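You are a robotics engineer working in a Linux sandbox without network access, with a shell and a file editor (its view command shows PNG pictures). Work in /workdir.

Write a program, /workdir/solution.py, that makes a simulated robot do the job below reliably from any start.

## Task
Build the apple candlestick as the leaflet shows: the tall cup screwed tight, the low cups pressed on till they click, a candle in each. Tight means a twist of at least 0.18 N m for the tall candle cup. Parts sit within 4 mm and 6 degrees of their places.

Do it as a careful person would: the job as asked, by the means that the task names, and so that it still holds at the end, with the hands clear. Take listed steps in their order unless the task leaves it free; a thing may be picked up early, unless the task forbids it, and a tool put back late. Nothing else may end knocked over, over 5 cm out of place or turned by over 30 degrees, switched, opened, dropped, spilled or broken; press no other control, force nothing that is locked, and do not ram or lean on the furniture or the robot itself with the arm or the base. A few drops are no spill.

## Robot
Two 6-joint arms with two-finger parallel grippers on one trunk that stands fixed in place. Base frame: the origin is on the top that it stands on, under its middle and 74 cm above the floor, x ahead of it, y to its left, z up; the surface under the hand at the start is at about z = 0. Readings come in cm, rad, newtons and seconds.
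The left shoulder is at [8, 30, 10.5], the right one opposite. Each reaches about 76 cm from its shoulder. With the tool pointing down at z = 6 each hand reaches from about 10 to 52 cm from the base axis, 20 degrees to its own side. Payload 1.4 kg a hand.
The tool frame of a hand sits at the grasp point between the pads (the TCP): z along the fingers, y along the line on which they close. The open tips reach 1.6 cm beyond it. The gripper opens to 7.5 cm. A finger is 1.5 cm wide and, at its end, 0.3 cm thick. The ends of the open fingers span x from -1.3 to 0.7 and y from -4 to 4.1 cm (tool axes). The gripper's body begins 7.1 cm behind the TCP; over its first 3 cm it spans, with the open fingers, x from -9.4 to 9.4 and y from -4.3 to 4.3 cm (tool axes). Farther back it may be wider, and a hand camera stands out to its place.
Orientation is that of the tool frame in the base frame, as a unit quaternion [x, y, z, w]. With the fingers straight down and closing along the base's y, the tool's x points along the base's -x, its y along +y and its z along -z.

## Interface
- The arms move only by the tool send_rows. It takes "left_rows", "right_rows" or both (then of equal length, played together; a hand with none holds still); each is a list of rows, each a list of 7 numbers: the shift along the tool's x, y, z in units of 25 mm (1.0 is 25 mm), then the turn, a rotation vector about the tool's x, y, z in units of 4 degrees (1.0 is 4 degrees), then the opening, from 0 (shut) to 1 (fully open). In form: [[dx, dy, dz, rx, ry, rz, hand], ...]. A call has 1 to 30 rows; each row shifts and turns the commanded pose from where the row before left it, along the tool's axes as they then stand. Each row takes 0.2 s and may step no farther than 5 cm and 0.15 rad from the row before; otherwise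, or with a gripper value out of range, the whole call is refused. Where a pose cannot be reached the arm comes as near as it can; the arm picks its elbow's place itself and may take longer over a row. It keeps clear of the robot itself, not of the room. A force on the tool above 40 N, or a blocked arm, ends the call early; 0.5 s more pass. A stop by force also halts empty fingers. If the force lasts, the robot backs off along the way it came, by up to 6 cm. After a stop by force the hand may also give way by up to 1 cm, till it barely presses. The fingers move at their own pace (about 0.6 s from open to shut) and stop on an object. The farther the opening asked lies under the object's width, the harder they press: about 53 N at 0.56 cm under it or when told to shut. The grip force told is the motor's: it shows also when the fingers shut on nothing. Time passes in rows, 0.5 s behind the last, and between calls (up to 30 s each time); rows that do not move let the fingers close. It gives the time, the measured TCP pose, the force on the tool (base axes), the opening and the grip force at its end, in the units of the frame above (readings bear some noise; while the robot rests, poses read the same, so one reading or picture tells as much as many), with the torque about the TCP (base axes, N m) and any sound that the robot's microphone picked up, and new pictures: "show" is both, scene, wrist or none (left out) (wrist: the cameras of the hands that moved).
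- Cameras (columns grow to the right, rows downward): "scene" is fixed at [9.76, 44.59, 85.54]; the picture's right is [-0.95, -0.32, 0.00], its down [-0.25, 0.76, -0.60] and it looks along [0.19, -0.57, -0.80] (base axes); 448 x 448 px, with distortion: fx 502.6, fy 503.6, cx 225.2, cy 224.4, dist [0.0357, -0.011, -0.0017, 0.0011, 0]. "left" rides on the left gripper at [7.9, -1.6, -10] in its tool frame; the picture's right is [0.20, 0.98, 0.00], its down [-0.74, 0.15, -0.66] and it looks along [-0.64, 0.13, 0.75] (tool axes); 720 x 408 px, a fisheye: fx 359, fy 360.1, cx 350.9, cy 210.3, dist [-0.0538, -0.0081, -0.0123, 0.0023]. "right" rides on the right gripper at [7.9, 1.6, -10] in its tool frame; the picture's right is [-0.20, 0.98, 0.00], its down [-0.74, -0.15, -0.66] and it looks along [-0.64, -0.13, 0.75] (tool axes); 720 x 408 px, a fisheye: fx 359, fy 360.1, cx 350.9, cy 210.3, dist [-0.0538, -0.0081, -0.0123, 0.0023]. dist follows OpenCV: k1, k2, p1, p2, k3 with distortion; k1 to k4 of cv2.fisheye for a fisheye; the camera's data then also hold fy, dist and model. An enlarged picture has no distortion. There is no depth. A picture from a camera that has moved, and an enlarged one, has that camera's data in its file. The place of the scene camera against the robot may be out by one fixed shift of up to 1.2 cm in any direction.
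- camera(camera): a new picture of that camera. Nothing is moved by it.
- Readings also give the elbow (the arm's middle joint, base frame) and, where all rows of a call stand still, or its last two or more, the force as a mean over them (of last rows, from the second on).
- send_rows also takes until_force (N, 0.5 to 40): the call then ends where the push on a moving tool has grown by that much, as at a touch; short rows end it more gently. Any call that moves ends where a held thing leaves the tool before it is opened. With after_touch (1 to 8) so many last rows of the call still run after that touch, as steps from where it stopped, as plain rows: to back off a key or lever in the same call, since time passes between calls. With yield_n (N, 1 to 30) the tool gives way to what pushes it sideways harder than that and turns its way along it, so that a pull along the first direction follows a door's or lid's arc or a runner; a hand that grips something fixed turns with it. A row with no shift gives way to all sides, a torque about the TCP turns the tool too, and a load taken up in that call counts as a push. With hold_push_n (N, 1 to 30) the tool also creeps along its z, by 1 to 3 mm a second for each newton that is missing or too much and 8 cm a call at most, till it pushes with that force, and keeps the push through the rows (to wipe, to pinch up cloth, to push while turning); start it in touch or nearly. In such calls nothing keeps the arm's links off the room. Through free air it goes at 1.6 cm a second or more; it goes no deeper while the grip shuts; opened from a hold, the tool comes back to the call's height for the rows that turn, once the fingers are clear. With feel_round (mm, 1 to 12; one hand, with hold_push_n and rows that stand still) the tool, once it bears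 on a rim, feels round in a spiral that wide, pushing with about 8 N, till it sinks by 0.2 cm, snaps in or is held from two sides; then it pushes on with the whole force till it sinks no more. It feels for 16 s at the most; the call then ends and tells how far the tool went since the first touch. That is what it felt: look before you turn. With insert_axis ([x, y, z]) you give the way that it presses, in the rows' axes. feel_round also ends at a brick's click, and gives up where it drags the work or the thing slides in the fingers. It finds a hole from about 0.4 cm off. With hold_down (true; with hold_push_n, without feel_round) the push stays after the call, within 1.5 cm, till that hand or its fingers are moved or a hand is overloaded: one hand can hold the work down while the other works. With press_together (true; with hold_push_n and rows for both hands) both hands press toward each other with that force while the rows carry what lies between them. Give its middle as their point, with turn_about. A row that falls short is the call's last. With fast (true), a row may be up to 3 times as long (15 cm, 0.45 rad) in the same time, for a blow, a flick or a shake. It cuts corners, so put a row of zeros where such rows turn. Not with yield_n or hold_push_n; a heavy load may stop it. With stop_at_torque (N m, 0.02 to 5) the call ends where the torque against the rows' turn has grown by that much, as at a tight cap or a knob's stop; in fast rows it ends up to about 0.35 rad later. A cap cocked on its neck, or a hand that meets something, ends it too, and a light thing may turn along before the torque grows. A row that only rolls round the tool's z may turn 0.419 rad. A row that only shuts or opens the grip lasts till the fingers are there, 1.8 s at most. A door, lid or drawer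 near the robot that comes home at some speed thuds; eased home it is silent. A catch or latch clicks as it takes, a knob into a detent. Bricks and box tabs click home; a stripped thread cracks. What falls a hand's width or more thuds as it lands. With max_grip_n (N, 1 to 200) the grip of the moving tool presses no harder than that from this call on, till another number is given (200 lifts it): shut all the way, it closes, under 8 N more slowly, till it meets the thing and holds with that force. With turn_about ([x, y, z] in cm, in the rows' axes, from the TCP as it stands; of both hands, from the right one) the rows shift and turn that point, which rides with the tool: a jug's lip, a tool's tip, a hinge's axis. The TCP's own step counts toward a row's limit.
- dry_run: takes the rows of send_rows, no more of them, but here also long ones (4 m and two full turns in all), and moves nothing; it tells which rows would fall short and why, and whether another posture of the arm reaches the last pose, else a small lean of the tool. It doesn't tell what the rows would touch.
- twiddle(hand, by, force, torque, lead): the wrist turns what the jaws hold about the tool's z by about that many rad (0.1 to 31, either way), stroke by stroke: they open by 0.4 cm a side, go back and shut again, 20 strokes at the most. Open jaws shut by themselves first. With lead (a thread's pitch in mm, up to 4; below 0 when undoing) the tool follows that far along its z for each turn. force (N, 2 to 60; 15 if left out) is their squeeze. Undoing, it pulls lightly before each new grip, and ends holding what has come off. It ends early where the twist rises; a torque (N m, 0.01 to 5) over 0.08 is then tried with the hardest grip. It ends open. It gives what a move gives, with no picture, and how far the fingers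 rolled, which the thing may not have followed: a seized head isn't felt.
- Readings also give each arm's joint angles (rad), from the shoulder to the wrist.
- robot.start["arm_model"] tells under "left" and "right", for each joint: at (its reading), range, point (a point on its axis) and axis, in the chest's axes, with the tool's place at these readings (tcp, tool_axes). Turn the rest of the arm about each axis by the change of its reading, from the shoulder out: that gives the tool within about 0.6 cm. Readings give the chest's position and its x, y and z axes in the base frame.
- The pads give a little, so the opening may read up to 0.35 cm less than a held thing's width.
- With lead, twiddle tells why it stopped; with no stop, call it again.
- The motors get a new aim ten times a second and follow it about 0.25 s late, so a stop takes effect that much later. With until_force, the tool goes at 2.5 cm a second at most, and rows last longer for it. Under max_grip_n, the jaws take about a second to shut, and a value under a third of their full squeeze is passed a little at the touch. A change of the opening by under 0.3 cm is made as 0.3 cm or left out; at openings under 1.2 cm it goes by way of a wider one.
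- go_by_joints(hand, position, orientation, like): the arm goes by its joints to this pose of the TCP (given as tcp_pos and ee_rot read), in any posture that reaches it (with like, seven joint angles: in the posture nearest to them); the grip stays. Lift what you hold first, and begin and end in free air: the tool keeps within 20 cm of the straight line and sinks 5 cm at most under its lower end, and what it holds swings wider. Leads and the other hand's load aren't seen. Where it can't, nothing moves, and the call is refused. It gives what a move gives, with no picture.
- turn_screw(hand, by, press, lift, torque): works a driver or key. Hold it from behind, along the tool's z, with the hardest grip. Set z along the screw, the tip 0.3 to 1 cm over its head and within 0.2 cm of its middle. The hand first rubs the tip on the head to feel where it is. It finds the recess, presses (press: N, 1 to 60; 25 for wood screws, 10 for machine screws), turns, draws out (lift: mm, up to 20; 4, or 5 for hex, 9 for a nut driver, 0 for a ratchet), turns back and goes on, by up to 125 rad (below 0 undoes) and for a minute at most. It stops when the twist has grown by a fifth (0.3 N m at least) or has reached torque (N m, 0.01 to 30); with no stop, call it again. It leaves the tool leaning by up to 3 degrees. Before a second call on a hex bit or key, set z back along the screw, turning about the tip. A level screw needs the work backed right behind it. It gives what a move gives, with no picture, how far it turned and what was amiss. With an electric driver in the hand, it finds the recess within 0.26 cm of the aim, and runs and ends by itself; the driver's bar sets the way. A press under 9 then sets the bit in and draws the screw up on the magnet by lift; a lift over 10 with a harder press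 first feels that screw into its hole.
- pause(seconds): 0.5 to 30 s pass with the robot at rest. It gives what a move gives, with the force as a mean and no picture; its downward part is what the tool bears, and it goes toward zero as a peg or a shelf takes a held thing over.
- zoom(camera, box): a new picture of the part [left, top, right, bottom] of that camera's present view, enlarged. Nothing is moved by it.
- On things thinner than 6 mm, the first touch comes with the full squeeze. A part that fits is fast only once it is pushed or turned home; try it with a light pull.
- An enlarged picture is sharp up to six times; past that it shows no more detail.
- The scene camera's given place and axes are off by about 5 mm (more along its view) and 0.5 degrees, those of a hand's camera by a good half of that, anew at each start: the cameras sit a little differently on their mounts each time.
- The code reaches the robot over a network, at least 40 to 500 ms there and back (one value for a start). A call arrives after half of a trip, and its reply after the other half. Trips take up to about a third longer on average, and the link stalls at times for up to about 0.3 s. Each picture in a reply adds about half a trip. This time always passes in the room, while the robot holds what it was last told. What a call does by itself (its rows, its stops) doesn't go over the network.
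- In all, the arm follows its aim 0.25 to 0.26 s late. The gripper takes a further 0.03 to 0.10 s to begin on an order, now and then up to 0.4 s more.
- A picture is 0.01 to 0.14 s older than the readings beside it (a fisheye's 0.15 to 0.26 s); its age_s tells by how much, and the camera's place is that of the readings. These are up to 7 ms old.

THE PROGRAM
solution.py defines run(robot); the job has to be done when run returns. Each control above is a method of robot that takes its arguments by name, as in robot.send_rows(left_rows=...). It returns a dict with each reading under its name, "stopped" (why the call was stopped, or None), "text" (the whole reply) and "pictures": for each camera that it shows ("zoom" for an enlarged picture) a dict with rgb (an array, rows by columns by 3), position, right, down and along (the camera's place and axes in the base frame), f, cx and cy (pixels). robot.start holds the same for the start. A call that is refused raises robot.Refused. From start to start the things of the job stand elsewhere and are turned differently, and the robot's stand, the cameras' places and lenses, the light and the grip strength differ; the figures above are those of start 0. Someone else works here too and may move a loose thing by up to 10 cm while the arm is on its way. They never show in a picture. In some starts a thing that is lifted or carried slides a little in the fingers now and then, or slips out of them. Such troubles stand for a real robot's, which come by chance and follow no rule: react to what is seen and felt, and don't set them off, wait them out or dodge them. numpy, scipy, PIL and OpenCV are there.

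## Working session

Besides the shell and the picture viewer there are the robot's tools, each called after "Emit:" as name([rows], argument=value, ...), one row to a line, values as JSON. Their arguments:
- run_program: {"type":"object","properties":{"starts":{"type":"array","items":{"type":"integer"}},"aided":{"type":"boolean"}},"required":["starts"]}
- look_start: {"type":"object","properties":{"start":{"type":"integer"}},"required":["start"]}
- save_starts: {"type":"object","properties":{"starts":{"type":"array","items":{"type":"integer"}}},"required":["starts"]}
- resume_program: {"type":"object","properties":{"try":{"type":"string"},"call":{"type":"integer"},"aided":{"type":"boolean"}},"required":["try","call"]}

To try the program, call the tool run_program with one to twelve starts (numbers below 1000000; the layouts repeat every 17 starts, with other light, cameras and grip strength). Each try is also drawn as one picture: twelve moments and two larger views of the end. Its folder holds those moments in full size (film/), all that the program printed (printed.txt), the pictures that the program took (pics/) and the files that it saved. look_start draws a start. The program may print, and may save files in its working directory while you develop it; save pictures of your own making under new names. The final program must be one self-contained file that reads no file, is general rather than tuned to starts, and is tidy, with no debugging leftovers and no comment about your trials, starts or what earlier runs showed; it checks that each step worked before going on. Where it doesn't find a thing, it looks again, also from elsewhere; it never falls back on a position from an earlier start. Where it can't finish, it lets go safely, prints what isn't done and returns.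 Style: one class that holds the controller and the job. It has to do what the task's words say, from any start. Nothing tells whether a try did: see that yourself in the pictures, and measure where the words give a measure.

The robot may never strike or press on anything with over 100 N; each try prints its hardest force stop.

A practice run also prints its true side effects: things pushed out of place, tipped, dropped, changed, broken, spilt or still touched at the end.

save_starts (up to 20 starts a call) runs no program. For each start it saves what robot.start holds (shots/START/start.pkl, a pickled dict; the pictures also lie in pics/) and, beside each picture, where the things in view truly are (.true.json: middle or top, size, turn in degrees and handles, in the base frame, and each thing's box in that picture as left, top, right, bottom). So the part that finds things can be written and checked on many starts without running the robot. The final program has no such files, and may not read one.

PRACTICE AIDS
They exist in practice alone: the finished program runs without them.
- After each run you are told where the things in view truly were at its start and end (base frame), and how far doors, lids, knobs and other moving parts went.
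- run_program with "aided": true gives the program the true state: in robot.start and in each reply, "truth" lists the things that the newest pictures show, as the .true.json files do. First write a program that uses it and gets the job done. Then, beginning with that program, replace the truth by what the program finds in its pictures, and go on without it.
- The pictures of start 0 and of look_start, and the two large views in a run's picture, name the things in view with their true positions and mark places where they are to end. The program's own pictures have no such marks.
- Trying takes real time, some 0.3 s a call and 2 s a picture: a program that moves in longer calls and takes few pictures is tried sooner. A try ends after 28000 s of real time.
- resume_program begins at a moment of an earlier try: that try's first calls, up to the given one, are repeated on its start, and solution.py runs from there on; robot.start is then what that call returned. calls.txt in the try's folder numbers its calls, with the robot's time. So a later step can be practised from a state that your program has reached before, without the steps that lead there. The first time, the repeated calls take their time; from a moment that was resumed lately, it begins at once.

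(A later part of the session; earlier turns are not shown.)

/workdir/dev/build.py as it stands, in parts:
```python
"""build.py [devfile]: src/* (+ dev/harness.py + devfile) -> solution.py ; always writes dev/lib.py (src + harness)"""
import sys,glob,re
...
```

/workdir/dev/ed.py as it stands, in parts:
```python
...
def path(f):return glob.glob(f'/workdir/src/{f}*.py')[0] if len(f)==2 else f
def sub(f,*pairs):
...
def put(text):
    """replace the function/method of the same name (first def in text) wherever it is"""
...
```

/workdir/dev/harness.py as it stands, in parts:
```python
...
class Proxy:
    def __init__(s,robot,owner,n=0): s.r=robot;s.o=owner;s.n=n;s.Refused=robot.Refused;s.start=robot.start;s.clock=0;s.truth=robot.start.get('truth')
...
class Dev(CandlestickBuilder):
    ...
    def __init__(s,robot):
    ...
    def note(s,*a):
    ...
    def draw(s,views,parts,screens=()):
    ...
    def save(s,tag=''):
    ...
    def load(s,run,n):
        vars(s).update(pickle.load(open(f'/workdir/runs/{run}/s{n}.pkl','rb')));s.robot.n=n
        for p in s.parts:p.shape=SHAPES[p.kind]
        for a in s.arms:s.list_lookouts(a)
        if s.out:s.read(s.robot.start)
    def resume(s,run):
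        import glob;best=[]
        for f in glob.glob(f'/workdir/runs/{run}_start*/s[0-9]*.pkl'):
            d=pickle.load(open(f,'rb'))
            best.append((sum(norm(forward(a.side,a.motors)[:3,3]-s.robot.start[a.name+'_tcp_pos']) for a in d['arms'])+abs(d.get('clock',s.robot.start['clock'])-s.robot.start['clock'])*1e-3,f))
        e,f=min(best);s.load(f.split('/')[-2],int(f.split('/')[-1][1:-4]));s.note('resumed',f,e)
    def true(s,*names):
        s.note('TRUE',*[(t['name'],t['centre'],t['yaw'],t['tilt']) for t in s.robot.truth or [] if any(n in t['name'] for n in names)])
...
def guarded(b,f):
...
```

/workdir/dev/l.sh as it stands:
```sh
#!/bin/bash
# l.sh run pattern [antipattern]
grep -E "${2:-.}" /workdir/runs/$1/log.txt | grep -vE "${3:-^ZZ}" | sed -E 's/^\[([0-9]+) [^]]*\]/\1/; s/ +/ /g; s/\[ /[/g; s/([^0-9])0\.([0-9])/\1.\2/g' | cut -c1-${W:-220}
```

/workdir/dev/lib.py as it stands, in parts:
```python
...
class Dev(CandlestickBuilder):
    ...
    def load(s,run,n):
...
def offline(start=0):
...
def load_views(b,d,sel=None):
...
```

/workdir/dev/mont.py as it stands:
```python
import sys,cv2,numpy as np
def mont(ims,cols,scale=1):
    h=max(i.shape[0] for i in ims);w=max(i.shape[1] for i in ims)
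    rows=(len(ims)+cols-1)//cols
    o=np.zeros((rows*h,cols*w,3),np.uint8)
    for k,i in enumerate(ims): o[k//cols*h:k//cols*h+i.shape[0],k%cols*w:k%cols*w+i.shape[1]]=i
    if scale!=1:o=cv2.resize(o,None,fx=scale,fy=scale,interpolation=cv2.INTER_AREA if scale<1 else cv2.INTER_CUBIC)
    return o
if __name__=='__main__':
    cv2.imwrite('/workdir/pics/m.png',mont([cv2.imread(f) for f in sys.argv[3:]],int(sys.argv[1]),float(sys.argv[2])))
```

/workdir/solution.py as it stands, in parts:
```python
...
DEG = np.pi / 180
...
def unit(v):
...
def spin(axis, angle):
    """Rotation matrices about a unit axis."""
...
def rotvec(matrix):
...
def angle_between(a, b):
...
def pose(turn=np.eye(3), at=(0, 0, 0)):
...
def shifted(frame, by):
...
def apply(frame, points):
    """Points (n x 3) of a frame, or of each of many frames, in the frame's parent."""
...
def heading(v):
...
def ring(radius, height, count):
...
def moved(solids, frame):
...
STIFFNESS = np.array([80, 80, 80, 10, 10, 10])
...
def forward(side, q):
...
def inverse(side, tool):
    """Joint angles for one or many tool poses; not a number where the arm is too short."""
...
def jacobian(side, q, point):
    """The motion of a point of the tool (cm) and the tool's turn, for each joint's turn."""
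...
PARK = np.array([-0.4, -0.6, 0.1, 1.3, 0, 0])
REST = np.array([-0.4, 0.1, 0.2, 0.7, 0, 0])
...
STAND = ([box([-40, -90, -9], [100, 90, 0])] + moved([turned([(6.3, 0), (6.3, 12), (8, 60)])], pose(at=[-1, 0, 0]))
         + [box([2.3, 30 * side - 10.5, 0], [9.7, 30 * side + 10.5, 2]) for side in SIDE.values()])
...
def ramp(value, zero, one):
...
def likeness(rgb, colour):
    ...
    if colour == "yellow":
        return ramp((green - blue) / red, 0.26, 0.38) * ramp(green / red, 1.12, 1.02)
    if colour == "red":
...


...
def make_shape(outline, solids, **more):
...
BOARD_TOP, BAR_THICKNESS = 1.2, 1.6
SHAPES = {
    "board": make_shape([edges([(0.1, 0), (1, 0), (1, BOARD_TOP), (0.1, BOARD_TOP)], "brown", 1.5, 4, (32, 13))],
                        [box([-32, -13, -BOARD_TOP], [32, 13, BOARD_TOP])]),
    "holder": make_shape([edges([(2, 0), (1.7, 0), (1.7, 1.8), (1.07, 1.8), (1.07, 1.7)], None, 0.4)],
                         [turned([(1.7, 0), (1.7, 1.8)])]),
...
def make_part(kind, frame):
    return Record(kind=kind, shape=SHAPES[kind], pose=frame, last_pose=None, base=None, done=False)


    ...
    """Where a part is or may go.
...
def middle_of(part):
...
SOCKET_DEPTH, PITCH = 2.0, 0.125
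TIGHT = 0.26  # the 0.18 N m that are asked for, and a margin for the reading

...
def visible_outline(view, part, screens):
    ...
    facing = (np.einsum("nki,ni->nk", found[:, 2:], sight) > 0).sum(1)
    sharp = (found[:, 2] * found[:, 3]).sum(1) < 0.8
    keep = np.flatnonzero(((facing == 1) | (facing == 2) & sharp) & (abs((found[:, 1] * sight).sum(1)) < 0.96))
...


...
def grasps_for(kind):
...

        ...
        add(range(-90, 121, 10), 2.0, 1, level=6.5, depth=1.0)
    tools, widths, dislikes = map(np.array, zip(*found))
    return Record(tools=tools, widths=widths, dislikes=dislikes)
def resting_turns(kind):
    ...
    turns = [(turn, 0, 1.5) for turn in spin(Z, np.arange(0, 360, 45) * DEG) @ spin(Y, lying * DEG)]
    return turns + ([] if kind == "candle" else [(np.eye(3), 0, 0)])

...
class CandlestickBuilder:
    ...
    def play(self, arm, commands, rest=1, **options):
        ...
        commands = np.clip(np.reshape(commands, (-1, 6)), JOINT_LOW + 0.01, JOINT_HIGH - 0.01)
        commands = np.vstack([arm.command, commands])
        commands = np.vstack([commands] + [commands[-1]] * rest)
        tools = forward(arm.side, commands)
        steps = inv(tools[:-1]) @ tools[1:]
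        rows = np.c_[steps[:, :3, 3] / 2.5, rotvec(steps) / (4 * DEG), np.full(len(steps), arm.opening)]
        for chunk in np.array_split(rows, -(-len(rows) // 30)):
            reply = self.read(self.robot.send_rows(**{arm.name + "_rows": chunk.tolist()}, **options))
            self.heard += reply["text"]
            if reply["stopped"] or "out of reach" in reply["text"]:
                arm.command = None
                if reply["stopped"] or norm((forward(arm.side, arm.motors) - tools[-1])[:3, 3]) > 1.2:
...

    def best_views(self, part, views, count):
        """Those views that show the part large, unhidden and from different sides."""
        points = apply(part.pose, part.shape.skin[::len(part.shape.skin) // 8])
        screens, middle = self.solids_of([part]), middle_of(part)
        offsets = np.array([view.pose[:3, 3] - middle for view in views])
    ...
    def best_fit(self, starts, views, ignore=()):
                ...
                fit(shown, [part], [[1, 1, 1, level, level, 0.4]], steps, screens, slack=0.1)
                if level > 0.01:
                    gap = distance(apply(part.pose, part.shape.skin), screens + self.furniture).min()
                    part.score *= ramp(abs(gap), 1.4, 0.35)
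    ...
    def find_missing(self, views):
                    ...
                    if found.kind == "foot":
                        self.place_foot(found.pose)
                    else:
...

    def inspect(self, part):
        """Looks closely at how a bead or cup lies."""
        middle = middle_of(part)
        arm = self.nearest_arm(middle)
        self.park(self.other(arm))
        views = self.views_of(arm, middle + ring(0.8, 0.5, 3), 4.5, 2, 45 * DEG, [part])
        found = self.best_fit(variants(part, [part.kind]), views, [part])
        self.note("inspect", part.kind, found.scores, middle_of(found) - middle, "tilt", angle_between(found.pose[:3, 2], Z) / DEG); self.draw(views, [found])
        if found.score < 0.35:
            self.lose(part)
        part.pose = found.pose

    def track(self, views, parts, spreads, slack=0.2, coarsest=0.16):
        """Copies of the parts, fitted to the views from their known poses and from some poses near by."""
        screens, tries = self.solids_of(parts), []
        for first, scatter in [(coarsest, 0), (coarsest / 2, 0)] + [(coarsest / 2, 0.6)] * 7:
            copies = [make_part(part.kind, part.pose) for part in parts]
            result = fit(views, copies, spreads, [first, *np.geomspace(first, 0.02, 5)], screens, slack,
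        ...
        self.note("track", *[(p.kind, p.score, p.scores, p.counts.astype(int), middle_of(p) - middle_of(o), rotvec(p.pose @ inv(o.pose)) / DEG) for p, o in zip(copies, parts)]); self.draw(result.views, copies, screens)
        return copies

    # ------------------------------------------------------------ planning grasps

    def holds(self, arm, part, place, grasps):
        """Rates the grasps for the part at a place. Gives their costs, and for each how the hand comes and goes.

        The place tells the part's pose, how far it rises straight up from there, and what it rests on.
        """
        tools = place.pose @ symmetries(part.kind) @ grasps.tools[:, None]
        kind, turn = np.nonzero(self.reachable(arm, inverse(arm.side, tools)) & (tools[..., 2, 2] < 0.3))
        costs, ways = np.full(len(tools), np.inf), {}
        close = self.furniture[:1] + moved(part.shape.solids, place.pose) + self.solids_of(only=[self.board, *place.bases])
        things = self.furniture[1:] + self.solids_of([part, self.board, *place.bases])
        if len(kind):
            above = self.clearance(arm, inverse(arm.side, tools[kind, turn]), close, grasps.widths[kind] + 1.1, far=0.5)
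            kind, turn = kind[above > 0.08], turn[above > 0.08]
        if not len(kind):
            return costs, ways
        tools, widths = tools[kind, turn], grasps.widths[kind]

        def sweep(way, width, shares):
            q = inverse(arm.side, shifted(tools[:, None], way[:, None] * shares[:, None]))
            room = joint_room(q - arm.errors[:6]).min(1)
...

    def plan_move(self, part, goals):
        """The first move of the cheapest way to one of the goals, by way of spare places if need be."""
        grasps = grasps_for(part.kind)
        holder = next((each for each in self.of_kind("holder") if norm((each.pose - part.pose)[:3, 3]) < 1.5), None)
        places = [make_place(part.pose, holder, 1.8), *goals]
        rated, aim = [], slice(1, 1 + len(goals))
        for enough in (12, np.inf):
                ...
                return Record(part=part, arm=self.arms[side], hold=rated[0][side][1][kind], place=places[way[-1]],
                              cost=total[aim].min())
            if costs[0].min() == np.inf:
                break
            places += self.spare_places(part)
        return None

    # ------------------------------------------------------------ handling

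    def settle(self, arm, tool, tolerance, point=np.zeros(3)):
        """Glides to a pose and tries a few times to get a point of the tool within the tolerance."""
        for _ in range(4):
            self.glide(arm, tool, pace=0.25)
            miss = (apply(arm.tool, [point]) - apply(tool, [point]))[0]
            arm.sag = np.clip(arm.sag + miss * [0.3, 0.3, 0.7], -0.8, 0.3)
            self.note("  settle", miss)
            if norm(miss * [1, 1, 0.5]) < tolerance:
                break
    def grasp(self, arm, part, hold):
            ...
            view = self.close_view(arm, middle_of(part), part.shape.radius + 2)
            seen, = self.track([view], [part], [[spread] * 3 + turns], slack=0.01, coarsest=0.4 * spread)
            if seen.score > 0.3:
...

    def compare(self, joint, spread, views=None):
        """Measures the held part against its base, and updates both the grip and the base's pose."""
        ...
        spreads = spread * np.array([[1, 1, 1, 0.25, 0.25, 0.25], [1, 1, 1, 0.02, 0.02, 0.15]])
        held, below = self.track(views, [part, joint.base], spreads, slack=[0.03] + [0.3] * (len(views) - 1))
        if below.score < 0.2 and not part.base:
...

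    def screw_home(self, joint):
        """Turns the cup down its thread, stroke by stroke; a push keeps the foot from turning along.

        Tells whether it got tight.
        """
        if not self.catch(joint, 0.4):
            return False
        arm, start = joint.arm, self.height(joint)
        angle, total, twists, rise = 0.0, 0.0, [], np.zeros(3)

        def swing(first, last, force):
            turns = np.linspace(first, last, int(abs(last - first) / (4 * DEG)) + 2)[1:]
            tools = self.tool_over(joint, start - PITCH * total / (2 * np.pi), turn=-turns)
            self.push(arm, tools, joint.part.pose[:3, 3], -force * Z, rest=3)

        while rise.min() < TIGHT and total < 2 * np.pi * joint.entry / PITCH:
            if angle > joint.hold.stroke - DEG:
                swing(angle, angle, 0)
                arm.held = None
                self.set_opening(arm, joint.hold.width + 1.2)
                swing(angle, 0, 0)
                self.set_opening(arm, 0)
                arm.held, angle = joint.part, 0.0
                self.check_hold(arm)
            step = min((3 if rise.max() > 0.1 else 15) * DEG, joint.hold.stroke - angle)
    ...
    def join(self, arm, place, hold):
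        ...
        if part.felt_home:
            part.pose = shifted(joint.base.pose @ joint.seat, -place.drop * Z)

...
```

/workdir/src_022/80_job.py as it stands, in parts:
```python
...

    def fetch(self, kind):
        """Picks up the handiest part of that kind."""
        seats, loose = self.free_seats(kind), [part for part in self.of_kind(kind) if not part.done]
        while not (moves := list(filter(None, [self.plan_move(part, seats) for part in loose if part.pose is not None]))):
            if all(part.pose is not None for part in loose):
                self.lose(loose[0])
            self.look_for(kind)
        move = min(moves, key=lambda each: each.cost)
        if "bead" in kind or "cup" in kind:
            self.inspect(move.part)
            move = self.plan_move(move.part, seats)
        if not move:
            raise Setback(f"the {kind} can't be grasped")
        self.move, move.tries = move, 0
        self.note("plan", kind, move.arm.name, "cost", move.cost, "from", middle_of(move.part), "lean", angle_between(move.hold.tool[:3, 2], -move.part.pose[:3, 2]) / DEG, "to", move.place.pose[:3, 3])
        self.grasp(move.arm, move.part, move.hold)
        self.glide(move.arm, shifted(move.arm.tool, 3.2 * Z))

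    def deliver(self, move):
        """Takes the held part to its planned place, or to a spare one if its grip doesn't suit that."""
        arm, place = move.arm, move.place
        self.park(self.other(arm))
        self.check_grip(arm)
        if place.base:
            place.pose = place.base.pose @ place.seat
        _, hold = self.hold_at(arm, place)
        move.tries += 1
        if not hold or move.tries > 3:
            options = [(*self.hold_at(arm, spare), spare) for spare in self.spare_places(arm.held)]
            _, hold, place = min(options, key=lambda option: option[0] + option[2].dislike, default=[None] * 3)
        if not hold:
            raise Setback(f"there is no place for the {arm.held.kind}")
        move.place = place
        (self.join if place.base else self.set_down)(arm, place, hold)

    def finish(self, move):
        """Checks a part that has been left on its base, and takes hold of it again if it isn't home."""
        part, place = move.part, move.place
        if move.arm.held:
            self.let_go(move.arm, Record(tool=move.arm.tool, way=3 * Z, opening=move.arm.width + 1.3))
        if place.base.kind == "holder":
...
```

```bash
cd /workdir; python3 - <<'E'
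import sys;sys.path.insert(0,'dev')
from ed import *
sub('20','''        return ramp((green - blue) / red, 0.26, 0.38) * ramp(green / red, 1.12, 1.02)''',
'''        return ramp((green - blue) / red + 0.24 * ramp(green, 235, 255), 0.26, 0.38) * ramp(green / red, 1.12, 1.02)''',
'''    return Record(kind=kind, shape=SHAPES[kind], pose=frame, last_pose=None, base=None, done=False)
''','''    """A part. `place` is where it is being taken, `base` what it has been brought over or put on."""
    return Record(kind=kind, shape=SHAPES[kind], pose=frame, last_pose=None, members=[],
                  place=None, base=None, tries=0, felt_home=False, done=False)


def copy_of(part, frame):
    return Record(**{**vars(part), "pose": frame})


def combined(members):
    """Several parts as one rigid part, in the frame of the first."""
    outline, solids = [], []
    for part in members:
        frame = inv(members[0].pose) @ part.pose
        outline += [(colour, points @ frame[:3, :3].T + np.outer([1, 0, 0, 0], frame[:3, 3]))
                    for colour, points in part.shape.outline]
        solids += moved(part.shape.solids, frame)
    return Record(**{**vars(members[0]), "shape": make_shape(outline, solids), "members": members})
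''',
'TIGHT = 0.26  # the 0.18 N m that are asked for, and a margin for the reading',
"TIGHT = 0.30  # the 0.18 N m that are asked for, and a margin for the joints' friction")
sub('25','.sum(1) < 0.8','.sum(1) < 0.75')
sub('35','''    tools, widths, dislikes = map''','''    if "cup" in kind or "bead" in kind:
        found += [(pose(spin(X, side * np.pi / 2), height / 2 * Z) @ pose(at=-0.4 * Z), height, 5) for side in (1, -1)]
    tools, widths, dislikes = map''')
sub('40','''        commands = np.vstack([arm.command, commands])
        commands = np.vstack([commands] + [commands[-1]] * rest)
''','''        commands = np.vstack([arm.command, commands])
        short = [np.linspace(a, b, int(abs(b - a).sum() / 0.14 + norm((b - a)[:3]) / 0.14) + 2)[1:]
                 for a, b in zip(commands, commands[1:])]
        commands = np.vstack([arm.command, *short] + [commands[-1]] * rest)
''')
sub('40','''        short = [np.linspace(a, b, int(abs(b - a).sum() / 0.14 + norm((b - a)[:3]) / 0.14) + 2)[1:]
                 for a, b in zip(commands, commands[1:])]
        commands = np.vstack([arm.command, *short] + [commands[-1]] * rest)
        tools = forward(arm.side, commands)
        steps = inv(tools[:-1]) @ tools[1:]
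''','''        commands = np.vstack([commands] + [commands[-1]] * rest)
        while True:
            tools = forward(arm.side, commands)
            steps = inv(tools[:-1]) @ tools[1:]
            long = np.flatnonzero((norm(steps[:, :3, 3], axis=1) > 4.9) | (norm(rotvec(steps), axis=1) > 0.148))
            if not len(long):
                break
            commands = np.insert(commands, long + 1, (commands[long] + commands[long + 1]) / 2, axis=0)
''')
put('''
    def push(self, arm, tools, point, force, twist=0.0, rest=1):
        """Leads the tool through the poses, one a row, while it pushes down at a point and twists clockwise."""
        q = inverse(arm.side, tools)
        if not self.reachable(arm, q, -0.015).all():
            raise Setback(f"the {arm.name} arm can't push there")
        loads = -np.r_[force / 100 * Z, twist * Z] @ jacobian(arm.side, q[-1], point)
        self.lead(arm, self.motors_for(arm, q), loads / STIFFNESS, rest)
''')
sub('55','''    def best_views(self''','''    def built(self):
        return [self.foot] + [part for part in self.parts if part.done]

    def best_views(self''',
'''                if level > 0.01:
''','''                part.score *= ramp(np.sort(part.scores * part.counts)[-2:][0], 4, 20)
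                if level > 0.01:
''',
'''                        self.place_foot(found.pose)''','''                        self.place_foot(found.pose, views)''')
put('''
    def place_foot(self, frame, views):
        """Notes where the foot stands. The first time that gives the table's level; later its load goes along."""
        if self.foot.last_pose is None:
            on_board = (abs((inv(self.board.pose) @ frame)[:2, 3]) < self.board.shape.corners.max(0)[:2]).all()
            self.foot.pose, self.level = frame, frame[2, 3] - BOARD_TOP * on_board
            self.furniture[:1] = moved(STAND[:1], pose(at=self.level * Z))
            self.board.pose[2, 3] = self.level
        else:
            self.foot.pose = self.foot.last_pose
            self.relocate(self.foot, pose(self.foot.pose[:3, :3], frame[:3, 3]))
            self.align(self.best_views(combined(self.built()), views, 4), np.arange(0, 360, 10) * DEG)
''')
sub('55','screens, middle = self.solids_of([part]), middle_of(part)','screens, middle = self.solids_of([part, *part.members]), middle_of(part)')
put('''
    def inspect(self, part):
        """Looks closely at how a loose part lies."""
        middle = middle_of(part)
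        near = self.nearest_arm(middle)
        for arm in (near, self.other(near)):
            self.park(self.other(arm))
            if views := self.views_of(arm, middle + ring(0.8, 0.5, 3), part.shape.radius + 1.5, 2, 45 * DEG, [part]):
                found = self.best_fit(variants(part, [part.kind]), views, [part])
                self.note("inspect", part.kind, found.scores, middle_of(found) - middle, "tilt", angle_between(found.pose[:3, 2], Z) / DEG); self.draw(views, [found])
                if found.score < 0.35:
                    self.lose(part)
                part.pose = found.pose
                return
''')
sub('62','''        screens, tries = self.solids_of(parts), []
''','''        screens, tries = self.solids_of([each for part in parts for each in (part, *part.members)]), []
''','copies = [make_part(part.kind, part.pose) for part in parts]','copies = [copy_of(part, part.pose) for part in parts]',
'''        return copies
''','''        return copies

    def seated(self, part):
        """The part's pose if it were right on its seat, turned about its axis as it is."""
        seat = part.base.pose @ shifted(part.place.seat, -part.place.drop * Z)
        return seat @ pose(spin(Z, heading((inv(seat) @ part.pose)[:3, 0])))

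    def align(self, views, turns):
        """Finds how the candlestick stands, trying it turned by each angle, and how each bar is turned on its post."""
        for part in self.built()[1:]:
            self.relocate(part, self.seated(part))
        whole = combined(self.built())
        found = self.best_fit([copy_of(whole, whole.pose @ pose(spin(Z, turn))) for turn in turns], views, whole.members)
        self.note("align", found.scores, (found.pose - whole.pose)[:3, 3], rotvec(inv(whole.pose) @ found.pose) / DEG)
        if found.score < 0.2:
            self.lose(self.foot)
        self.relocate(self.foot, found.pose)
        for bar in self.of_kind("long bar", "short bar"):
            if bar.done:
                seen, = self.track(views, [bar], [[0.1, 0.1, 0.1, 0.005, 0.005, 0.1]], coarsest=0.25)
                self.relocate(bar, self.seated(seen if seen.score > 0.25 else bar))
        self.note("  aligned"); self.draw(views, [combined(self.built())])
''')
sub('65','''    def plan_move(self, part, goals):
        """The first move of the cheapest way to one of the goals, by way of spare places if need be."""
''','''    def plan_move(self, part, goals, lift=3.2):
        """The first move of the cheapest way to one of the goals, by way of spare places if need be.

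        The part has to have room to rise by the lift.
        """
''','''        places = [make_place(part.pose, holder, 1.8), *goals]
''','''        places = [make_place(part.pose, holder), *goals]
        places[0].rise = 3.2 if holder else lift
''','''                              cost=total[aim].min())''','''                              lift=places[0].rise, cost=total[aim].min())''',
'''            places += self.spare_places(part)
        return None
''','''            places += self.spare_places(part)
        return None

    def make_room(self, part):
        """A move that takes away the nearest loose neighbour of a part that can't be got at."""
        middle = middle_of(part)
        loose = [each for each in self.of_kind(*KIT[2:]) if each is not part and each.pose is not None and not each.done]
        for each in sorted(loose, key=lambda each: norm(middle_of(each) - middle))[:4]:
            places = [place for place in self.spare_places(each) if norm(place.pose[:3, 3] - middle) > 14]
            if places and (move := self.plan_move(each, places)):
                return move
        return None
''')
sub('70','[[spread] * 3 + turns], slack=0.01','[[spread, spread, 0.3 * spread] + turns], slack=0.01')
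s=open('src/80_job.py').read()
s=s[:s.index('\n\n    def fetch')]+'''
    def fetch(self, kind):
        """Picks up the handiest part of that kind, or else a neighbour that is in its way."""
        seats, loose = self.free_seats(kind), [part for part in self.of_kind(kind) if not part.done]
        known = [part for part in loose if part.pose is not None]
        for part in known:
            offset = middle_of(part) - seats[0].pose[:3, 3]
            if norm(offset[:2]) < 1.2 and offset[2] > 0:
                part.place, part.base, part.felt_home = seats[0], seats[0].base, False
                return
        moves = list(filter(None, [self.plan_move(part, seats) for part in known]))
        if not moves and len(known) < len(loose):
            self.look_for(kind)
            return
        move = min(moves, key=lambda each: each.cost, default=None)
        if not move or "bead" in kind or "cup" in kind:
            part = move.part if move else known[self.setbacks % len(known)]
            self.inspect(part)
            move = self.plan_move(part, seats) or self.plan_move(part, seats, lift=0.9) or self.make_room(part)
        if not move:
            raise Setback(f"the {kind} can't be grasped")
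        self.note("plan", move.part.kind, move.arm.name, "cost", move.cost, "from", middle_of(move.part), "lean", angle_between(move.hold.tool[:3, 2], -move.part.pose[:3, 2]) / DEG, "to", move.place.pose[:3, 3], move.lift, move.hold.width)
        move.part.place, move.part.tries = move.place, 0
        self.grasp(move.arm, move.part, move.hold)
        self.glide(move.arm, shifted(move.arm.tool, move.lift * Z))
        if move.lift < 3:
            self.glide(move.arm, shifted(move.arm.tool, move.hold.way * [1, 1, 0.1]))

    def deliver(self, arm):
        """Takes the held part to its planned place, or to a spare one if its grip doesn't suit that."""
        part, place = arm.held, arm.held.place
        self.park(self.other(arm))
        self.check_grip(arm)
        part.tries += 1
        hold = None
        if part.tries <= 3 and (not place.base or place.base.pose is not None):
            place.pose = place.base.pose @ place.seat if place.base else place.pose
            _, hold = self.hold_at(arm, place)
        if not hold:
            options = [(*self.hold_at(arm, spare), spare) for spare in self.spare_places(part)]
            _, hold, place = min(options, default=[None] * 3, key=lambda option:
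                                 option[0] + option[2].dislike + self.random.uniform(0, 0.5 * self.setbacks))
        if not hold:
            raise Setback(f"there is no place for the {part.kind}")
        part.place = place
        (self.join if place.base else self.set_down)(arm, place, hold)

    def finish(self, part):
        """Checks a part that has been left on its base, and takes hold of it again if it isn't home."""
        place = part.place
        for arm in self.arms:
            if arm.held:
                self.let_go(arm, Record(tool=arm.tool, way=3 * Z, opening=arm.width + 1.3))
        if part.base.kind == "holder":
            part.base = None
        elif self.confirm(part) and (part.felt_home or "cup" not in part.kind):
            part.done = True
        else:
            place.pose = part.base.pose @ place.seat
            here = make_place(part.pose, part.base, steep=place.steep, beside=place.bases, threaded=place.threaded)
            rated = [(*self.holds(arm, part, here, grasps_for(part.kind)), arm) for arm in self.arms]
            costs, ways, arm = min(rated, key=lambda each: each[0].min())
            if not ways:
                raise Setback(f"the {part.kind} can't be grasped again")
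            self.note("regrip", part.kind)
            self.grasp(arm, part, ways[costs.argmin()])
            self.join(arm, place, ways[costs.argmin()])

    def add(self, kind):
        """Adds a part of that kind to the candlestick, going on from where things are after each setback."""
        self.note("next"); self.save(kind)
        self.setbacks, count = 0, len(self.built())
        for _ in range(40):
            try:
                for part in self.lost_parts():
                    if part.kind in (kind, "foot") and part.pose is None:
                        self.look_for(part.kind)
                if put_on := [part for part in self.parts if part.base and not part.done]:
                    self.finish(put_on[0])
                elif carrying := [arm for arm in self.arms if arm.held]:
                    self.deliver(carrying[0])
                else:
                    self.fetch(kind)
                if len(self.built()) > count:
                    return
            except (Setback, self.robot.Refused) as setback:
                self.note("SETBACK", setback)
                self.setbacks += 1
        raise Impasse(f"the {kind} wouldn't go on")

    def add_all(self, *kinds):
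        for kind in kinds:
            while not all(part.done for part in self.of_kind(kind)):
                self.add(kind)

    def review(self):
        """Looks at the whole candlestick from both sides. A candle that seems amiss has to be confirmed anew."""
        views = []
        with suppress(Setback):
            for arm in sorted(self.arms, key=lambda each: -each.tool[0, 3]):
                self.park(self.other(arm))
                views += self.views_of(arm, apply(self.foot.pose, [13 * Z]), 17, 2, 25 * DEG, self.built())
            self.align(views, np.array([0, -10, -20]) * DEG)
            for candle in self.of_kind("candle"):
                if candle.done:
                    seen, cup = self.track(views, [candle, candle.base], [[0.3] * 3 + [0.04] * 3] * 2)
                    misfit = (seen.pose - candle.pose - cup.pose + candle.base.pose)[:3, 3]
                    candle.done = seen.score > 0.28 and norm(misfit) < 0.4
                    self.note("review", seen.score, misfit)

    def build(self):
        self.add_all(*STACK)
        self.review()
        self.add_all("low cup", "candle")
        self.review()
        self.add_all("candle")

    def withdraw(self):
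        """Puts down what is held and takes both hands clear."""
        for arm, _ in product(self.arms, range(3)):
            with suppress(Setback, self.robot.Refused):
                if arm.held and not arm.held.base:
                    arm.held.tries = np.inf
                    self.deliver(arm)
        for arm in sorted(self.arms, key=lambda each: each.tool[0, 3]):
            with suppress(Setback, self.robot.Refused):
                if arm.held and (arm.held.base or middle_of(arm.held)[2] < 8):
                    self.let_go(arm, Record(tool=arm.tool, way=3 * Z, opening=arm.width + 1.3))
            for posture in (PARK, REST):
                with suppress(Setback, self.robot.Refused):
                    self.travel(arm, self.mirrored(arm, posture))

    def run(self):
        try:
            self.get_ready()
            self.build()
        except (Impasse, Setback, self.robot.Refused) as trouble:
            print(f"Stopped: {trouble}.")
        finally:
            self.withdraw()
        missing = [part.kind for part in self.of_kind(*KIT[2:]) if not part.done]
        print("Not done: " + ", ".join(missing) + "." if missing else "The candlestick is built.")


def run(robot):
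    CandlestickBuilder(robot).run()
'''
open('src/80_job.py','w').write(s)
sub('80','''self.let_go(arm, Record(tool=arm.tool, way=3 * Z, opening=arm.width + 1.3))''','self.let_go(arm)')
put('''
    def let_go(self, arm, hold=None):
        """Opens the hand and backs it off the way that the hold tells, or else upward."""
        hold = hold or Record(tool=arm.tool, way=3 * Z, opening=arm.width + 1.3)
        arm.held = None
        self.set_opening(arm, hold.opening)
        self.glide(arm, arm.tool @ pose(at=hold.way @ hold.tool[:3, :3]), rest=0)
''')
sub('75','''        held, below = self.track(views, [part, joint.base], spreads,''','''        base = combined([joint.base] + self.of_kind("short bar") * (part.kind == "tall cup"))
        held, below = self.track(views, [part, base], spreads,''',
'''            part.pose = shifted(joint.base.pose @ joint.seat, -place.drop * Z)''','''            part.pose = self.seated(part)''')
put('''
    def confirm(self, part):
        """Looks where the part is on its way to its seat, and tells whether it is right down."""
        seat, middle = inv(part.base.pose) @ self.seated(part), middle_of(part)
        near = self.nearest_arm(middle - self.foot.pose[:3, 3])
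        for arm in (near, self.other(near)):
            self.park(self.other(arm))
            views = self.views_of(arm, middle[None], 8 if part.felt_home else 14, 2, 15 * DEG, [part, self.foot])
            for height in np.arange(0, part.place.entry + part.place.drop, 1.2):
                part.pose = part.base.pose @ shifted(seat, height * Z)
                seen, below = self.track(views, [part, self.underlay(part, part.base)],
                                         [[0.4, 0.4, 0.6, 0.06, 0.06, 0.1], [0.3, 0.3, 0.3, 0.02, 0.02, 0.1]])
                misfit = inv(below.pose @ seat) @ seen.pose
                self.note("confirm", part.kind, seen.score, below.score, misfit[:3, 3], rotvec(misfit) / DEG)
                if seen.score > 0.28 and norm(misfit[:2, 3]) < 0.8:
                    down = misfit[2, 3] < 0.35 and angle_between(misfit[:3, 2], Z) < 6 * DEG
                    part.pose = part.base.pose @ seat @ pose(spin(Z, heading(misfit[:3, 0]))) if down else seen.pose
                    return down
            part.pose = part.base.pose @ seat
        self.lose(part if below.score > 0.2 else self.foot)
''')
sub('75','''        base = combined([joint.base] + self.of_kind("short bar") * (part.kind == "tall cup"))
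        held, below = self.track(views, [part, base], spreads, slack''','''        held, below = self.track(views, [part, self.underlay(part, joint.base)], spreads,
                                 slack''','''    def compare(self, joint''','''    def underlay(self, part, base):
        """What a part is measured against: its base, with the short bar where the tall cup hides the post."""
        return combined([base] + self.of_kind("short bar")) if part.kind == "tall cup" else base

    def compare(self, joint''')
put('''
    def screw_home(self, joint):
        """Turns the cup down its thread, stroke by stroke. Tells whether it got tight.

        Once the thread has taken, a firm push keeps the foot from turning along.
        """
        if not self.catch(joint, 0.4):
            return False
        joint.angle, joint.level = 0.0, self.height(joint)
        total, twists = 0.0, np.zeros(3)
        while twists.min() < TIGHT and twists[1:].min() < 1.4 * TIGHT and total < 2 * np.pi * joint.entry / PITCH:
            if joint.angle > joint.hold.stroke - DEG:
                self.go_back_for_stroke(joint)
            rising = twists[1:].max() > 0.15
            step = min((3 if rising else 10 if joint.level < 0.25 else 20) * DEG, joint.hold.stroke - joint.angle)
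            total, joint.level = total + step, joint.level - PITCH * step / (2 * np.pi)
            firm = rising or joint.level < 0.3 or total > 4 * np.pi
            self.swing(joint, joint.angle + step, 16 if firm else 4, rising * min(twists[-1], TIGHT))
            twists = np.r_[twists[1:], self.twist(joint)]
            self.note("turn", round(total / DEG), twists[-1], joint.level, self.misfit(joint)[:3, 3], joint.arm.force)
        self.note("tight"); self.hook(joint)
        self.swing(joint, joint.angle, 0)
        return twists[1:].min() >= TIGHT
''')
sub('75','''    def screw_home(self, joint):''','''    def swing(self, joint, angle, force, twist=0.0):
        """Takes the hand round the joint's axis to that clockwise angle, while it pushes down and twists."""
        turns = np.linspace(joint.angle, angle, int(abs(angle - joint.angle) / (4 * DEG)) + 2)[1:]
        self.push(joint.arm, self.tool_over(joint, joint.level, turn=-turns), joint.part.pose[:3, 3], force, twist, rest=3)
        joint.angle = angle

    def go_back_for_stroke(self, joint):
        """Opens the hand, swings it back and takes the cup again by sight, well within the fingers."""
        arm, part = joint.arm, joint.part
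        self.swing(joint, joint.angle, 0)
        arm.held = None
        self.set_opening(arm, joint.hold.width + 1.4)
        self.note("drift", self.misfit(joint)[:3, 3], self.drift(arm))
        self.take_command(arm)
        self.swing(joint, 0, 0)
        part.pose = shifted(joint.base.pose @ joint.seat, joint.level * Z)
        view = self.close_view(arm, middle_of(part), part.shape.radius + 2)
        seen, = self.track([view], [part], [[0.2, 0.2, 0.1, 0.01, 0.01, 0.01]], slack=0.01, coarsest=0.12)
        if seen.score < 0.25:
            raise Setback("the tall cup isn't between the fingers")
        self.relocate(joint.base, shifted(joint.base.pose, (middle_of(seen) - middle_of(part)) * [1, 1, 0]))
        tool = inv(arm.grip)
        ahead = unit(tool[:3, 2] * [1, 1, 0])
        arm.grip = inv(shifted(tool, np.clip(-0.1 - tool[:3, 3] @ ahead, 0, 0.4) * ahead))
        self.note("grip", inv(arm.grip)[:3, 3] @ ahead)
        self.swing(joint, 0, 0)
        self.set_opening(arm, 0)
        arm.held = part
        self.check_hold(arm)

    def screw_home(self, joint):''')
sub('dev/harness.py','''    def true(s,*names):''','''    def drift(s,a):
        at=forward(a.side,a.motors)[:3,3];c=a.motors-np.r_[a.force/100,a.torque]@jacobian(a.side,a.motors,at)/STIFFNESS
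        return (c-a.command)/DEG,(forward(a.side,c)-forward(a.side,a.command))[:3,3]
    def hook(s,j):pass
    def true(s,*names):''','''        for p in s.parts:p.shape=SHAPES[p.kind]
''','''        for p in s.parts:
            p.shape=SHAPES[p.kind]
            for k,x in vars(make_part(p.kind,None)).items():vars(p).setdefault(k,x)
            if p.done and not p.place:
                z={'low cup':1.6,'candle':p.base.shape.height-2}.get(p.kind) or STACK[p.kind];at=z*Z
                if p.kind=='low cup':at=min(SHAPES[p.base.kind].pegs,key=lambda g:norm(apply(p.base.pose,[g])-p.pose[:3,3]))
                p.place=make_place(p.base.pose@pose(at=at),p.base,1)
''')
E
cat > dev/go_screw.py <<'E'
RUN='022'
def run(robot):
    b=Dev(robot)
    Setback.__init__=lambda s,m:(Exception.__init__(s,m),b.note('raise',m))[0]
    def hook(j):
        b.robot.camera(camera='scene');b.true('tall','foot','arm')
        for k in range(24):
            if j.angle>j.hold.stroke-DEG:b.go_back_for_stroke(j)
            b.swing(j,j.angle+3*DEG,16 if k<8 else 26,max(b.twist(j),0));b.note('extra',3*k+3,b.twist(j),b.misfit(j)[:3,3],j.arm.force)
            b.robot.camera(camera='scene');b.true('tall','foot','arm')
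    b.hook=hook
    def job():
        b.resume(RUN);b.robot.camera(camera='scene');b.true('tall','foot','arm');b.add('tall cup');b.review();b.note('FINISHED')
    guarded(b,job)
E
python3 dev/build.py dev/go_screw.py; python3 dev/build.py lib; python3 -c "import ast;ast.parse(open('solution.py').read())"; grep "SAVED tall" runs/022*/log.txt
```

```text
runs/022_start17/log.txt:[298 931s 1087r] SAVED tall cup
runs/022_start19/log.txt:[368 1071s 1413r] SAVED tall cup
runs/022_start20/log.txt:[333 1006s 1247r] SAVED tall cup
runs/022_start23/log.txt:[349 1000s 1218r] SAVED tall cup
runs/022_start26/log.txt:[314 993s 1220r] SAVED tall cup
runs/022_start27/log.txt:[294 926s 1096r] SAVED tall cup
```

```bash
cd /workdir; export OMP_NUM_THREADS=1 OPENBLAS_NUM_THREADS=1; cat > dev/g3.py <<'E'
from rect import *
b=offline(6);b.robot.n=0;b.load('022_start23',767)
S=b.free_seats('low cup')
def show(m):print(m and (m.part.kind,middle_of(m.part),m.arm.name,m.cost,m.hold.width,m.hold.tool[:3,2],m.hold.way,m.place.pose[:3,3]))
for p in b.of_kind('low cup'):
    if not p.done:
        print(middle_of(p));t=time.time();show(b.plan_move(p,S));show(b.plan_move(p,S,.9));show(b.make_room(p));print(time.time()-t)
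V=load_views(b,'/workdir/runs/022_start23',[679,681,697,699,602,605])
for n in (679,697):
    v=V[n];p=make_part('low cup',min([P for k,P in v.parts if k=='low cup'],key=lambda P:norm(P[:2,3]-[44,-4])))
    b.track([v],[p],[[.6,.6,.18,.05,.05,.05]],slack=.01,coarsest=.24)
b.load('022_start23',605);t=time.time();b.align([V[602],V[605]],np.array([0,-10,-20])*DEG);print(time.time()-t)
E
cd dev; python3 g3.py
```

```text
[32.37 -4.14  2.96]
None
('low cup', array([32.37, -4.14,  2.96]), 'left', np.float64(19.939526823778785), np.float64(2.7), array([ 0.6 ,  0.38, -0.71]), array([-3.29, -2.08,  3.89]), array([31.34, -2.  ,  9.49]))
('candle', array([37.93, -6.55,  6.26]), 'left', np.float64(13.816049067668855), np.float64(2.0), array([ 0.78,  0.39, -0.5 ]), array([0. , 0. , 5.5]), array([16.  , -7.5 ,  0.95]))
11.59354567527771
[ 51.81 -16.75   1.48]
None
None
('candle', array([ 44.09, -14.67,   6.2 ]), 'right', np.float64(11.636871748320248), np.float64(2.0), array([ 0.02,  0.64, -0.77]), array([0. , 0. , 5.5]), array([29.5 , -9.5 ,  2.15]))
3.761486291885376
track (low cup 0.80 [0.8] [159] [-0.14 -0.03  0.05] [-0.16  0.85 -0.48])
track (low cup 0.75 [0.75] [162] [-0.07  0.1   0.05] [-0.06  0.53  0.25])Traceback (most recent call last):
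  File "/workdir/dev/g3.py", line 12, in <module>
    b.load('022_start23',605);t=time.time();b.align([V[602],V[605]],np.array([0,-10,-20])*DEG);print(time.time()-t)
                                                     ~^^^^^
KeyError: 602
```

Emit:
resume_program(try="022_start27", call=294, aided=true)

```text
start 27: the program ran to its end; ended at 928 s after 1 calls; force stops 0; side effects: none; picture: runs/023_start27/film.png
truly, at the start (base frame, cm): candlestick foot middle [37.9, 2.7, 9.1], turned -89.0 degrees; red apple bead middle [22.4, 33.0, 3.5], turned 3.0 degrees; long candle arm middle [43.9, 22.8, 2.5], turned -89.0 degrees; yellow apple bead middle [13.8, 9.6, 2.3], turned 150.0 degrees; short candle arm middle [36.9, 22.7, 2.5], turned -89.0 degrees; short candle middle [38.7, -11.3, 6.2], turned -89.0 degrees; short candle middle [38.8, -16.8, 6.2], turned -89.0 degrees; short candle middle [38.9, -22.3, 6.2], turned -89.0 degrees; short candle middle [44.7, -13.8, 6.2], turned -89.0 degrees; short candle middle [44.9, -19.3, 6.2], turned -89.0 degrees; tall candle cup middle [42.0, -28.1, 2.9], turned -155.0 degrees; low candle cup middle [45.8, -8.5, 2.9], turned -57.0 degrees; low candle cup middle [33.8, -9.0, 2.9], turned 36.0 degrees; low candle cup middle [19.7, 2.3, 1.7], turned -38.0 degrees; low candle cup middle [21.7, -18.6, 1.9], turned -159.0 degrees; candlestick work board middle [35.9, 2.7, 1.5], turned -89.0 degrees
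truly, at the end (base frame, cm): candlestick foot middle [37.8, 2.7, 9.1], turned -89.0 degrees; red apple bead middle [37.8, 2.7, 5.7], turned -64.0 degrees; long candle arm middle [37.8, 2.7, 9.3], turned -86.0 degrees; yellow apple bead middle [37.9, 2.7, 11.9], turned -1.0 degrees; short candle arm middle [37.9, 2.7, 15.5], turned 0.0 degrees; short candle middle [38.7, -11.3, 6.2], turned -89.0 degrees; short candle middle [38.8, -16.8, 6.2], turned -89.0 degrees; short candle middle [44.7, -13.8, 6.2], turned -89.0 degrees; short candle middle [44.9, -19.3, 6.2], turned -89.0 degrees; low candle cup middle [45.8, -8.5, 2.9], turned -57.0 degrees; low candle cup middle [33.8, -9.0, 2.9], turned 36.0 degrees; low candle cup middle [19.7, 2.3, 1.7], turned -38.0 degrees; low candle cup middle [21.7, -18.6, 1.8], turned -159.0 degrees; candlestick work board middle [35.9, 2.7, 1.5], turned -89.0 degrees; candlestick leaflet middle [63.4, 0.6, 13.3], turned -89.0 degrees
camera(camera='scene');b.true('tall','foot','arm');b.add('tall cup');b.review();b.note('FINISHED')
                                                                             ~~~~~^^^^^^^^^^^^
  File "solution.py", line 1888, in add
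    self.note("next"); self.save(kind)
                       ~~~~~~~~~^^^^^^
  File "solution.py", line 2013, in save
    L=[vars(a).pop('lookouts') for a in s.arms];pickle.dump(d,open(f's{s.robot.n}.pkl','wb'))
                                                ~~~~~~~~~~~^^^^^^^^^^^^^^^^^^^^^^^^^^^^^^^^^^
AttributeError: Can't get local object 'run.<locals>.hook'
```

```bash
cd /workdir; sed -i 's/    b.hook=hook/    Dev.hook=lambda s,j:hook(j)/' dev/go_screw.py; python3 - <<'E'
import sys;sys.path.insert(0,'dev')
from ed import *
sub('35','''    return turns + ([] if kind == "candle" else [(np.eye(3), 0, 0)])''','''    return turns + [(np.eye(3), 0, 0.5 * (kind == "candle"))]''')
E
python3 dev/build.py dev/go_screw.py; python3 dev/build.py lib; grep -n "hook" solution.py
```

```text
1695:        self.note("tight"); self.hook(joint)
2036:    def hook(s,j):pass
2063:    def hook(j):
2069:    Dev.hook=lambda s,j:hook(j)
```

Emit:
resume_program(try="022_start27", call=294, aided=true)

```text
start 27: the program ran to its end; ended at 2563 s after 723 calls; force stops 0; side effects: none; picture: runs/024_start27/film.png
truly, at the start (base frame, cm): candlestick foot middle [37.9, 2.7, 9.1], turned -89.0 degrees; red apple bead middle [22.4, 33.0, 3.5], turned 3.0 degrees; long candle arm middle [43.9, 22.8, 2.5], turned -89.0 degrees; yellow apple bead middle [13.8, 9.6, 2.3], turned 150.0 degrees; short candle arm middle [36.9, 22.7, 2.5], turned -89.0 degrees; short candle middle [38.7, -11.3, 6.2], turned -89.0 degrees; short candle middle [38.8, -16.8, 6.2], turned -89.0 degrees; short candle middle [38.9, -22.3, 6.2], turned -89.0 degrees; short candle middle [44.7, -13.8, 6.2], turned -89.0 degrees; short candle middle [44.9, -19.3, 6.2], turned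 -89.0 degrees; tall candle cup middle [42.0, -28.1, 2.9], turned -155.0 degrees; low candle cup middle [45.8, -8.5, 2.9], turned -57.0 degrees; low candle cup middle [33.8, -9.0, 2.9], turned 36.0 degrees; low candle cup middle [19.7, 2.3, 1.7], turned -38.0 degrees; low candle cup middle [21.7, -18.6, 1.9], turned -159.0 degrees; candlestick work board middle [35.9, 2.7, 1.5], turned -89.0 degrees
truly, at the end (base frame, cm): candlestick foot middle [37.2, 4.1, 9.1], turned -116.0 degrees; red apple bead middle [37.2, 4.1, 5.7], turned -92.0 degrees; long candle arm middle [37.2, 4.1, 9.2], turned -114.0 degrees; yellow apple bead middle [37.2, 4.1, 11.9], turned -30.0 degrees; short candle arm middle [37.2, 4.1, 15.4], turned -29.0 degrees; short candle middle [38.7, -11.3, 6.2], turned -89.0 degrees; short candle middle [38.8, -16.8, 6.2], turned -89.0 degrees; short candle middle [38.9, -22.3, 6.2], turned -89.0 degrees; short candle middle [44.8, -13.8, 6.2], turned -89.0 degrees; short candle middle [44.9, -19.3, 6.2], turned -89.0 degrees; tall candle cup middle [37.2, 4.1, 18.3], turned 160.0 degrees; low candle cup middle [45.8, -8.5, 2.9], turned -57.0 degrees; low candle cup middle [33.9, -9.0, 2.9], turned 36.0 degrees; low candle cup middle [19.7, 2.3, 1.7], turned -38.0 degrees; low candle cup middle [21.6, -18.6, 1.8], turned -162.0 degrees; candlestick work board middle [35.9, 2.7, 1.5], turned -89.0 degrees
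```

```bash
cd /workdir; W=170 dev/l.sh 024_start27 "drift|grip|raise|TEXT|tight|confirm|align|plan|seen" | head -70
```

```text
301 plan tall cup right cost 5.34 from [43.6 -26.25 2.46] lean 90.00 to [38.33 4.3 15.55] 3.20 2.70
308 gripped 2.57 2.70
321 seen [-.06 .38 .76] [1.66 1.32 2.89]
327 seen [-.05 .13 .31] [1.32 .94 .13]
335 seen [.24 .23 4.17] [-1.77 -1.99 .67]
338 seen [.06 .11 .3 ] [.83 1.22 -.05]
345 seen [.11 .13 4.06] [-1.37 -1.6 .57]
351 seen [-.04 .03 .23] [.94 1.25 -.13]
358 seen [.13 .12 4.35] [-2.13 -1.96 -.11]
361 raise the tall cup didn't get onto its place
372 seen [-.15 .44 .42] [1.39 1.47 -.54]
378 seen [.06 .23 .35] [1.42 .93 .32]
381 seen [.02 .08 .35] [1.15 1.25 -.01]
388 seen [.21 .13 4.55] [-1.65 -1.43 .25]
393 seen [.04 .02 .27] [.76 1.07 -.02]
400 seen [.18 -.02 4.58] [-2.08 -1.47 -.09]
403 seen [-.01 .13 .25] [1.23 1. .24]
411 seen [.15 .18 4.1 ] [-1.39 -1.83 .1 ]
414 raise the tall cup didn't get onto its place
425 seen [-.22 .29 .32] [1.25 1.62 1.88]
430 seen [-.04 .07 .34] [1.4 1.24 -.35]
437 seen [.17 .13 4.27] [-1.89 -1.87 .28]
443 seen [.04 .14 -.06] [1.44 1.26 -.33]
447 seen [.02 .14 .28] [1.29 1.22 .3 ]
455 seen [.13 .12 4.56] [-1.63 -1.69 .18]
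459 seen [.04 -.07 .35] [1.39 1.04 -.06]
466 seen [.13 .08 4.26] [-1.88 -1.56 .14]
469 raise the tall cup didn't get onto its place
498 plan tall cup right cost 5.29 from [17.28 -7.44 1.63] lean 90.00 to [38.15 4.23 15.34] 3.20 2.70
505 gripped 2.57 2.70
517 seen [-.21 .46 .49] [1.99 1.15 4.05]
523 seen [.03 .22 .14] [1.21 1.24 .17]
528 seen [.06 .12 .44] [1.12 .89 .32]
533 seen [.06 .07 -.58] [.39 -.26 .3 ]
541 drift [.15 .02 .28] ([.37 -.2 .03 .4 .71 -.07] [-.31 -.06 .1 ])
544 grip -.26
554 drift [.16 .07 .16] ([-.03 -.08 .16 -.04 .13 -.32] [-.02 -.13 -.02])
557 grip -.10
567 drift [.12 .02 .15] ([.4 -.35 .55 .63 -.4 .53] [-.29 .14 -.17])
570 grip -.10
580 drift [.17 .05 .21] ([.47 -.15 .2 .18 -1.24 .51] [-.18 .56 -.07])
583 grip -.10
593 drift [.12 .08 .07] ([.3 -.16 .33 .98 -.87 .62] [-.17 .28 -.25])
596 grip -.10
606 drift [.09 .07 -.05] ([.55 -.06 .43 1.17 -1.34 1.2 ] [-.27 .56 -.44])
609 grip -.10
619 drift [.12 .01 .15] ([.72 -.34 .56 -.29 -1.89 .66] [-.31 .82 -.08])
622 grip -.10
632 drift [.12 .09 -.05] ([.18 -.36 -.3 2.64 -.49 2.25] [-.1 .2 -.02])
635 grip -.10
646 drift [.14 .03 .08] ([.24 -.11 .66 -.41 -.63 -.68] [-.16 .12 -.24])
649 grip -.10
663 drift [.13 -.01 -.01] ([.02 .38 -0. .79 -.18 .28] [.01 .07 -.41])
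666 grip -.10
680 drift [.11 .01 -.17] ([-.08 .17 .39 -1.23 -.03 -.47] [.05 -.04 -.14])
683 grip -.10
699 drift [.15 .01 .04] ([.34 -.14 -.28 1.16 .14 .56] [-.21 .16 .08])
702 grip -.10
716 drift [.1 0. -.11] ([.4 -.14 .29 2.68 -1.09 1.77] [-.25 .34 -.53])
719 grip -.10
733 drift [.11 .07 -.27] ([.24 .67 -.11 1.92 .33 .84] [-.16 .07 -.72])
736 grip -.10
752 drift [.09 .02 -.17] ([-.11 -.33 .2 2.45 .18 .74] [-.09 -.36 -.26])
755 grip -.10
769 drift [.05 .05 -.35] ([.34 .52 .16 .5 .14 -.1 ] [-.21 .15 -.54])
772 grip -.10
793 drift [.11 -.44 -.41] ([-.2 -.47 -.01 1.6 .53 1.25] [0. -.37 .1 ])
796 grip -.10
802 tight
820 TEXT stops so far: 1
```

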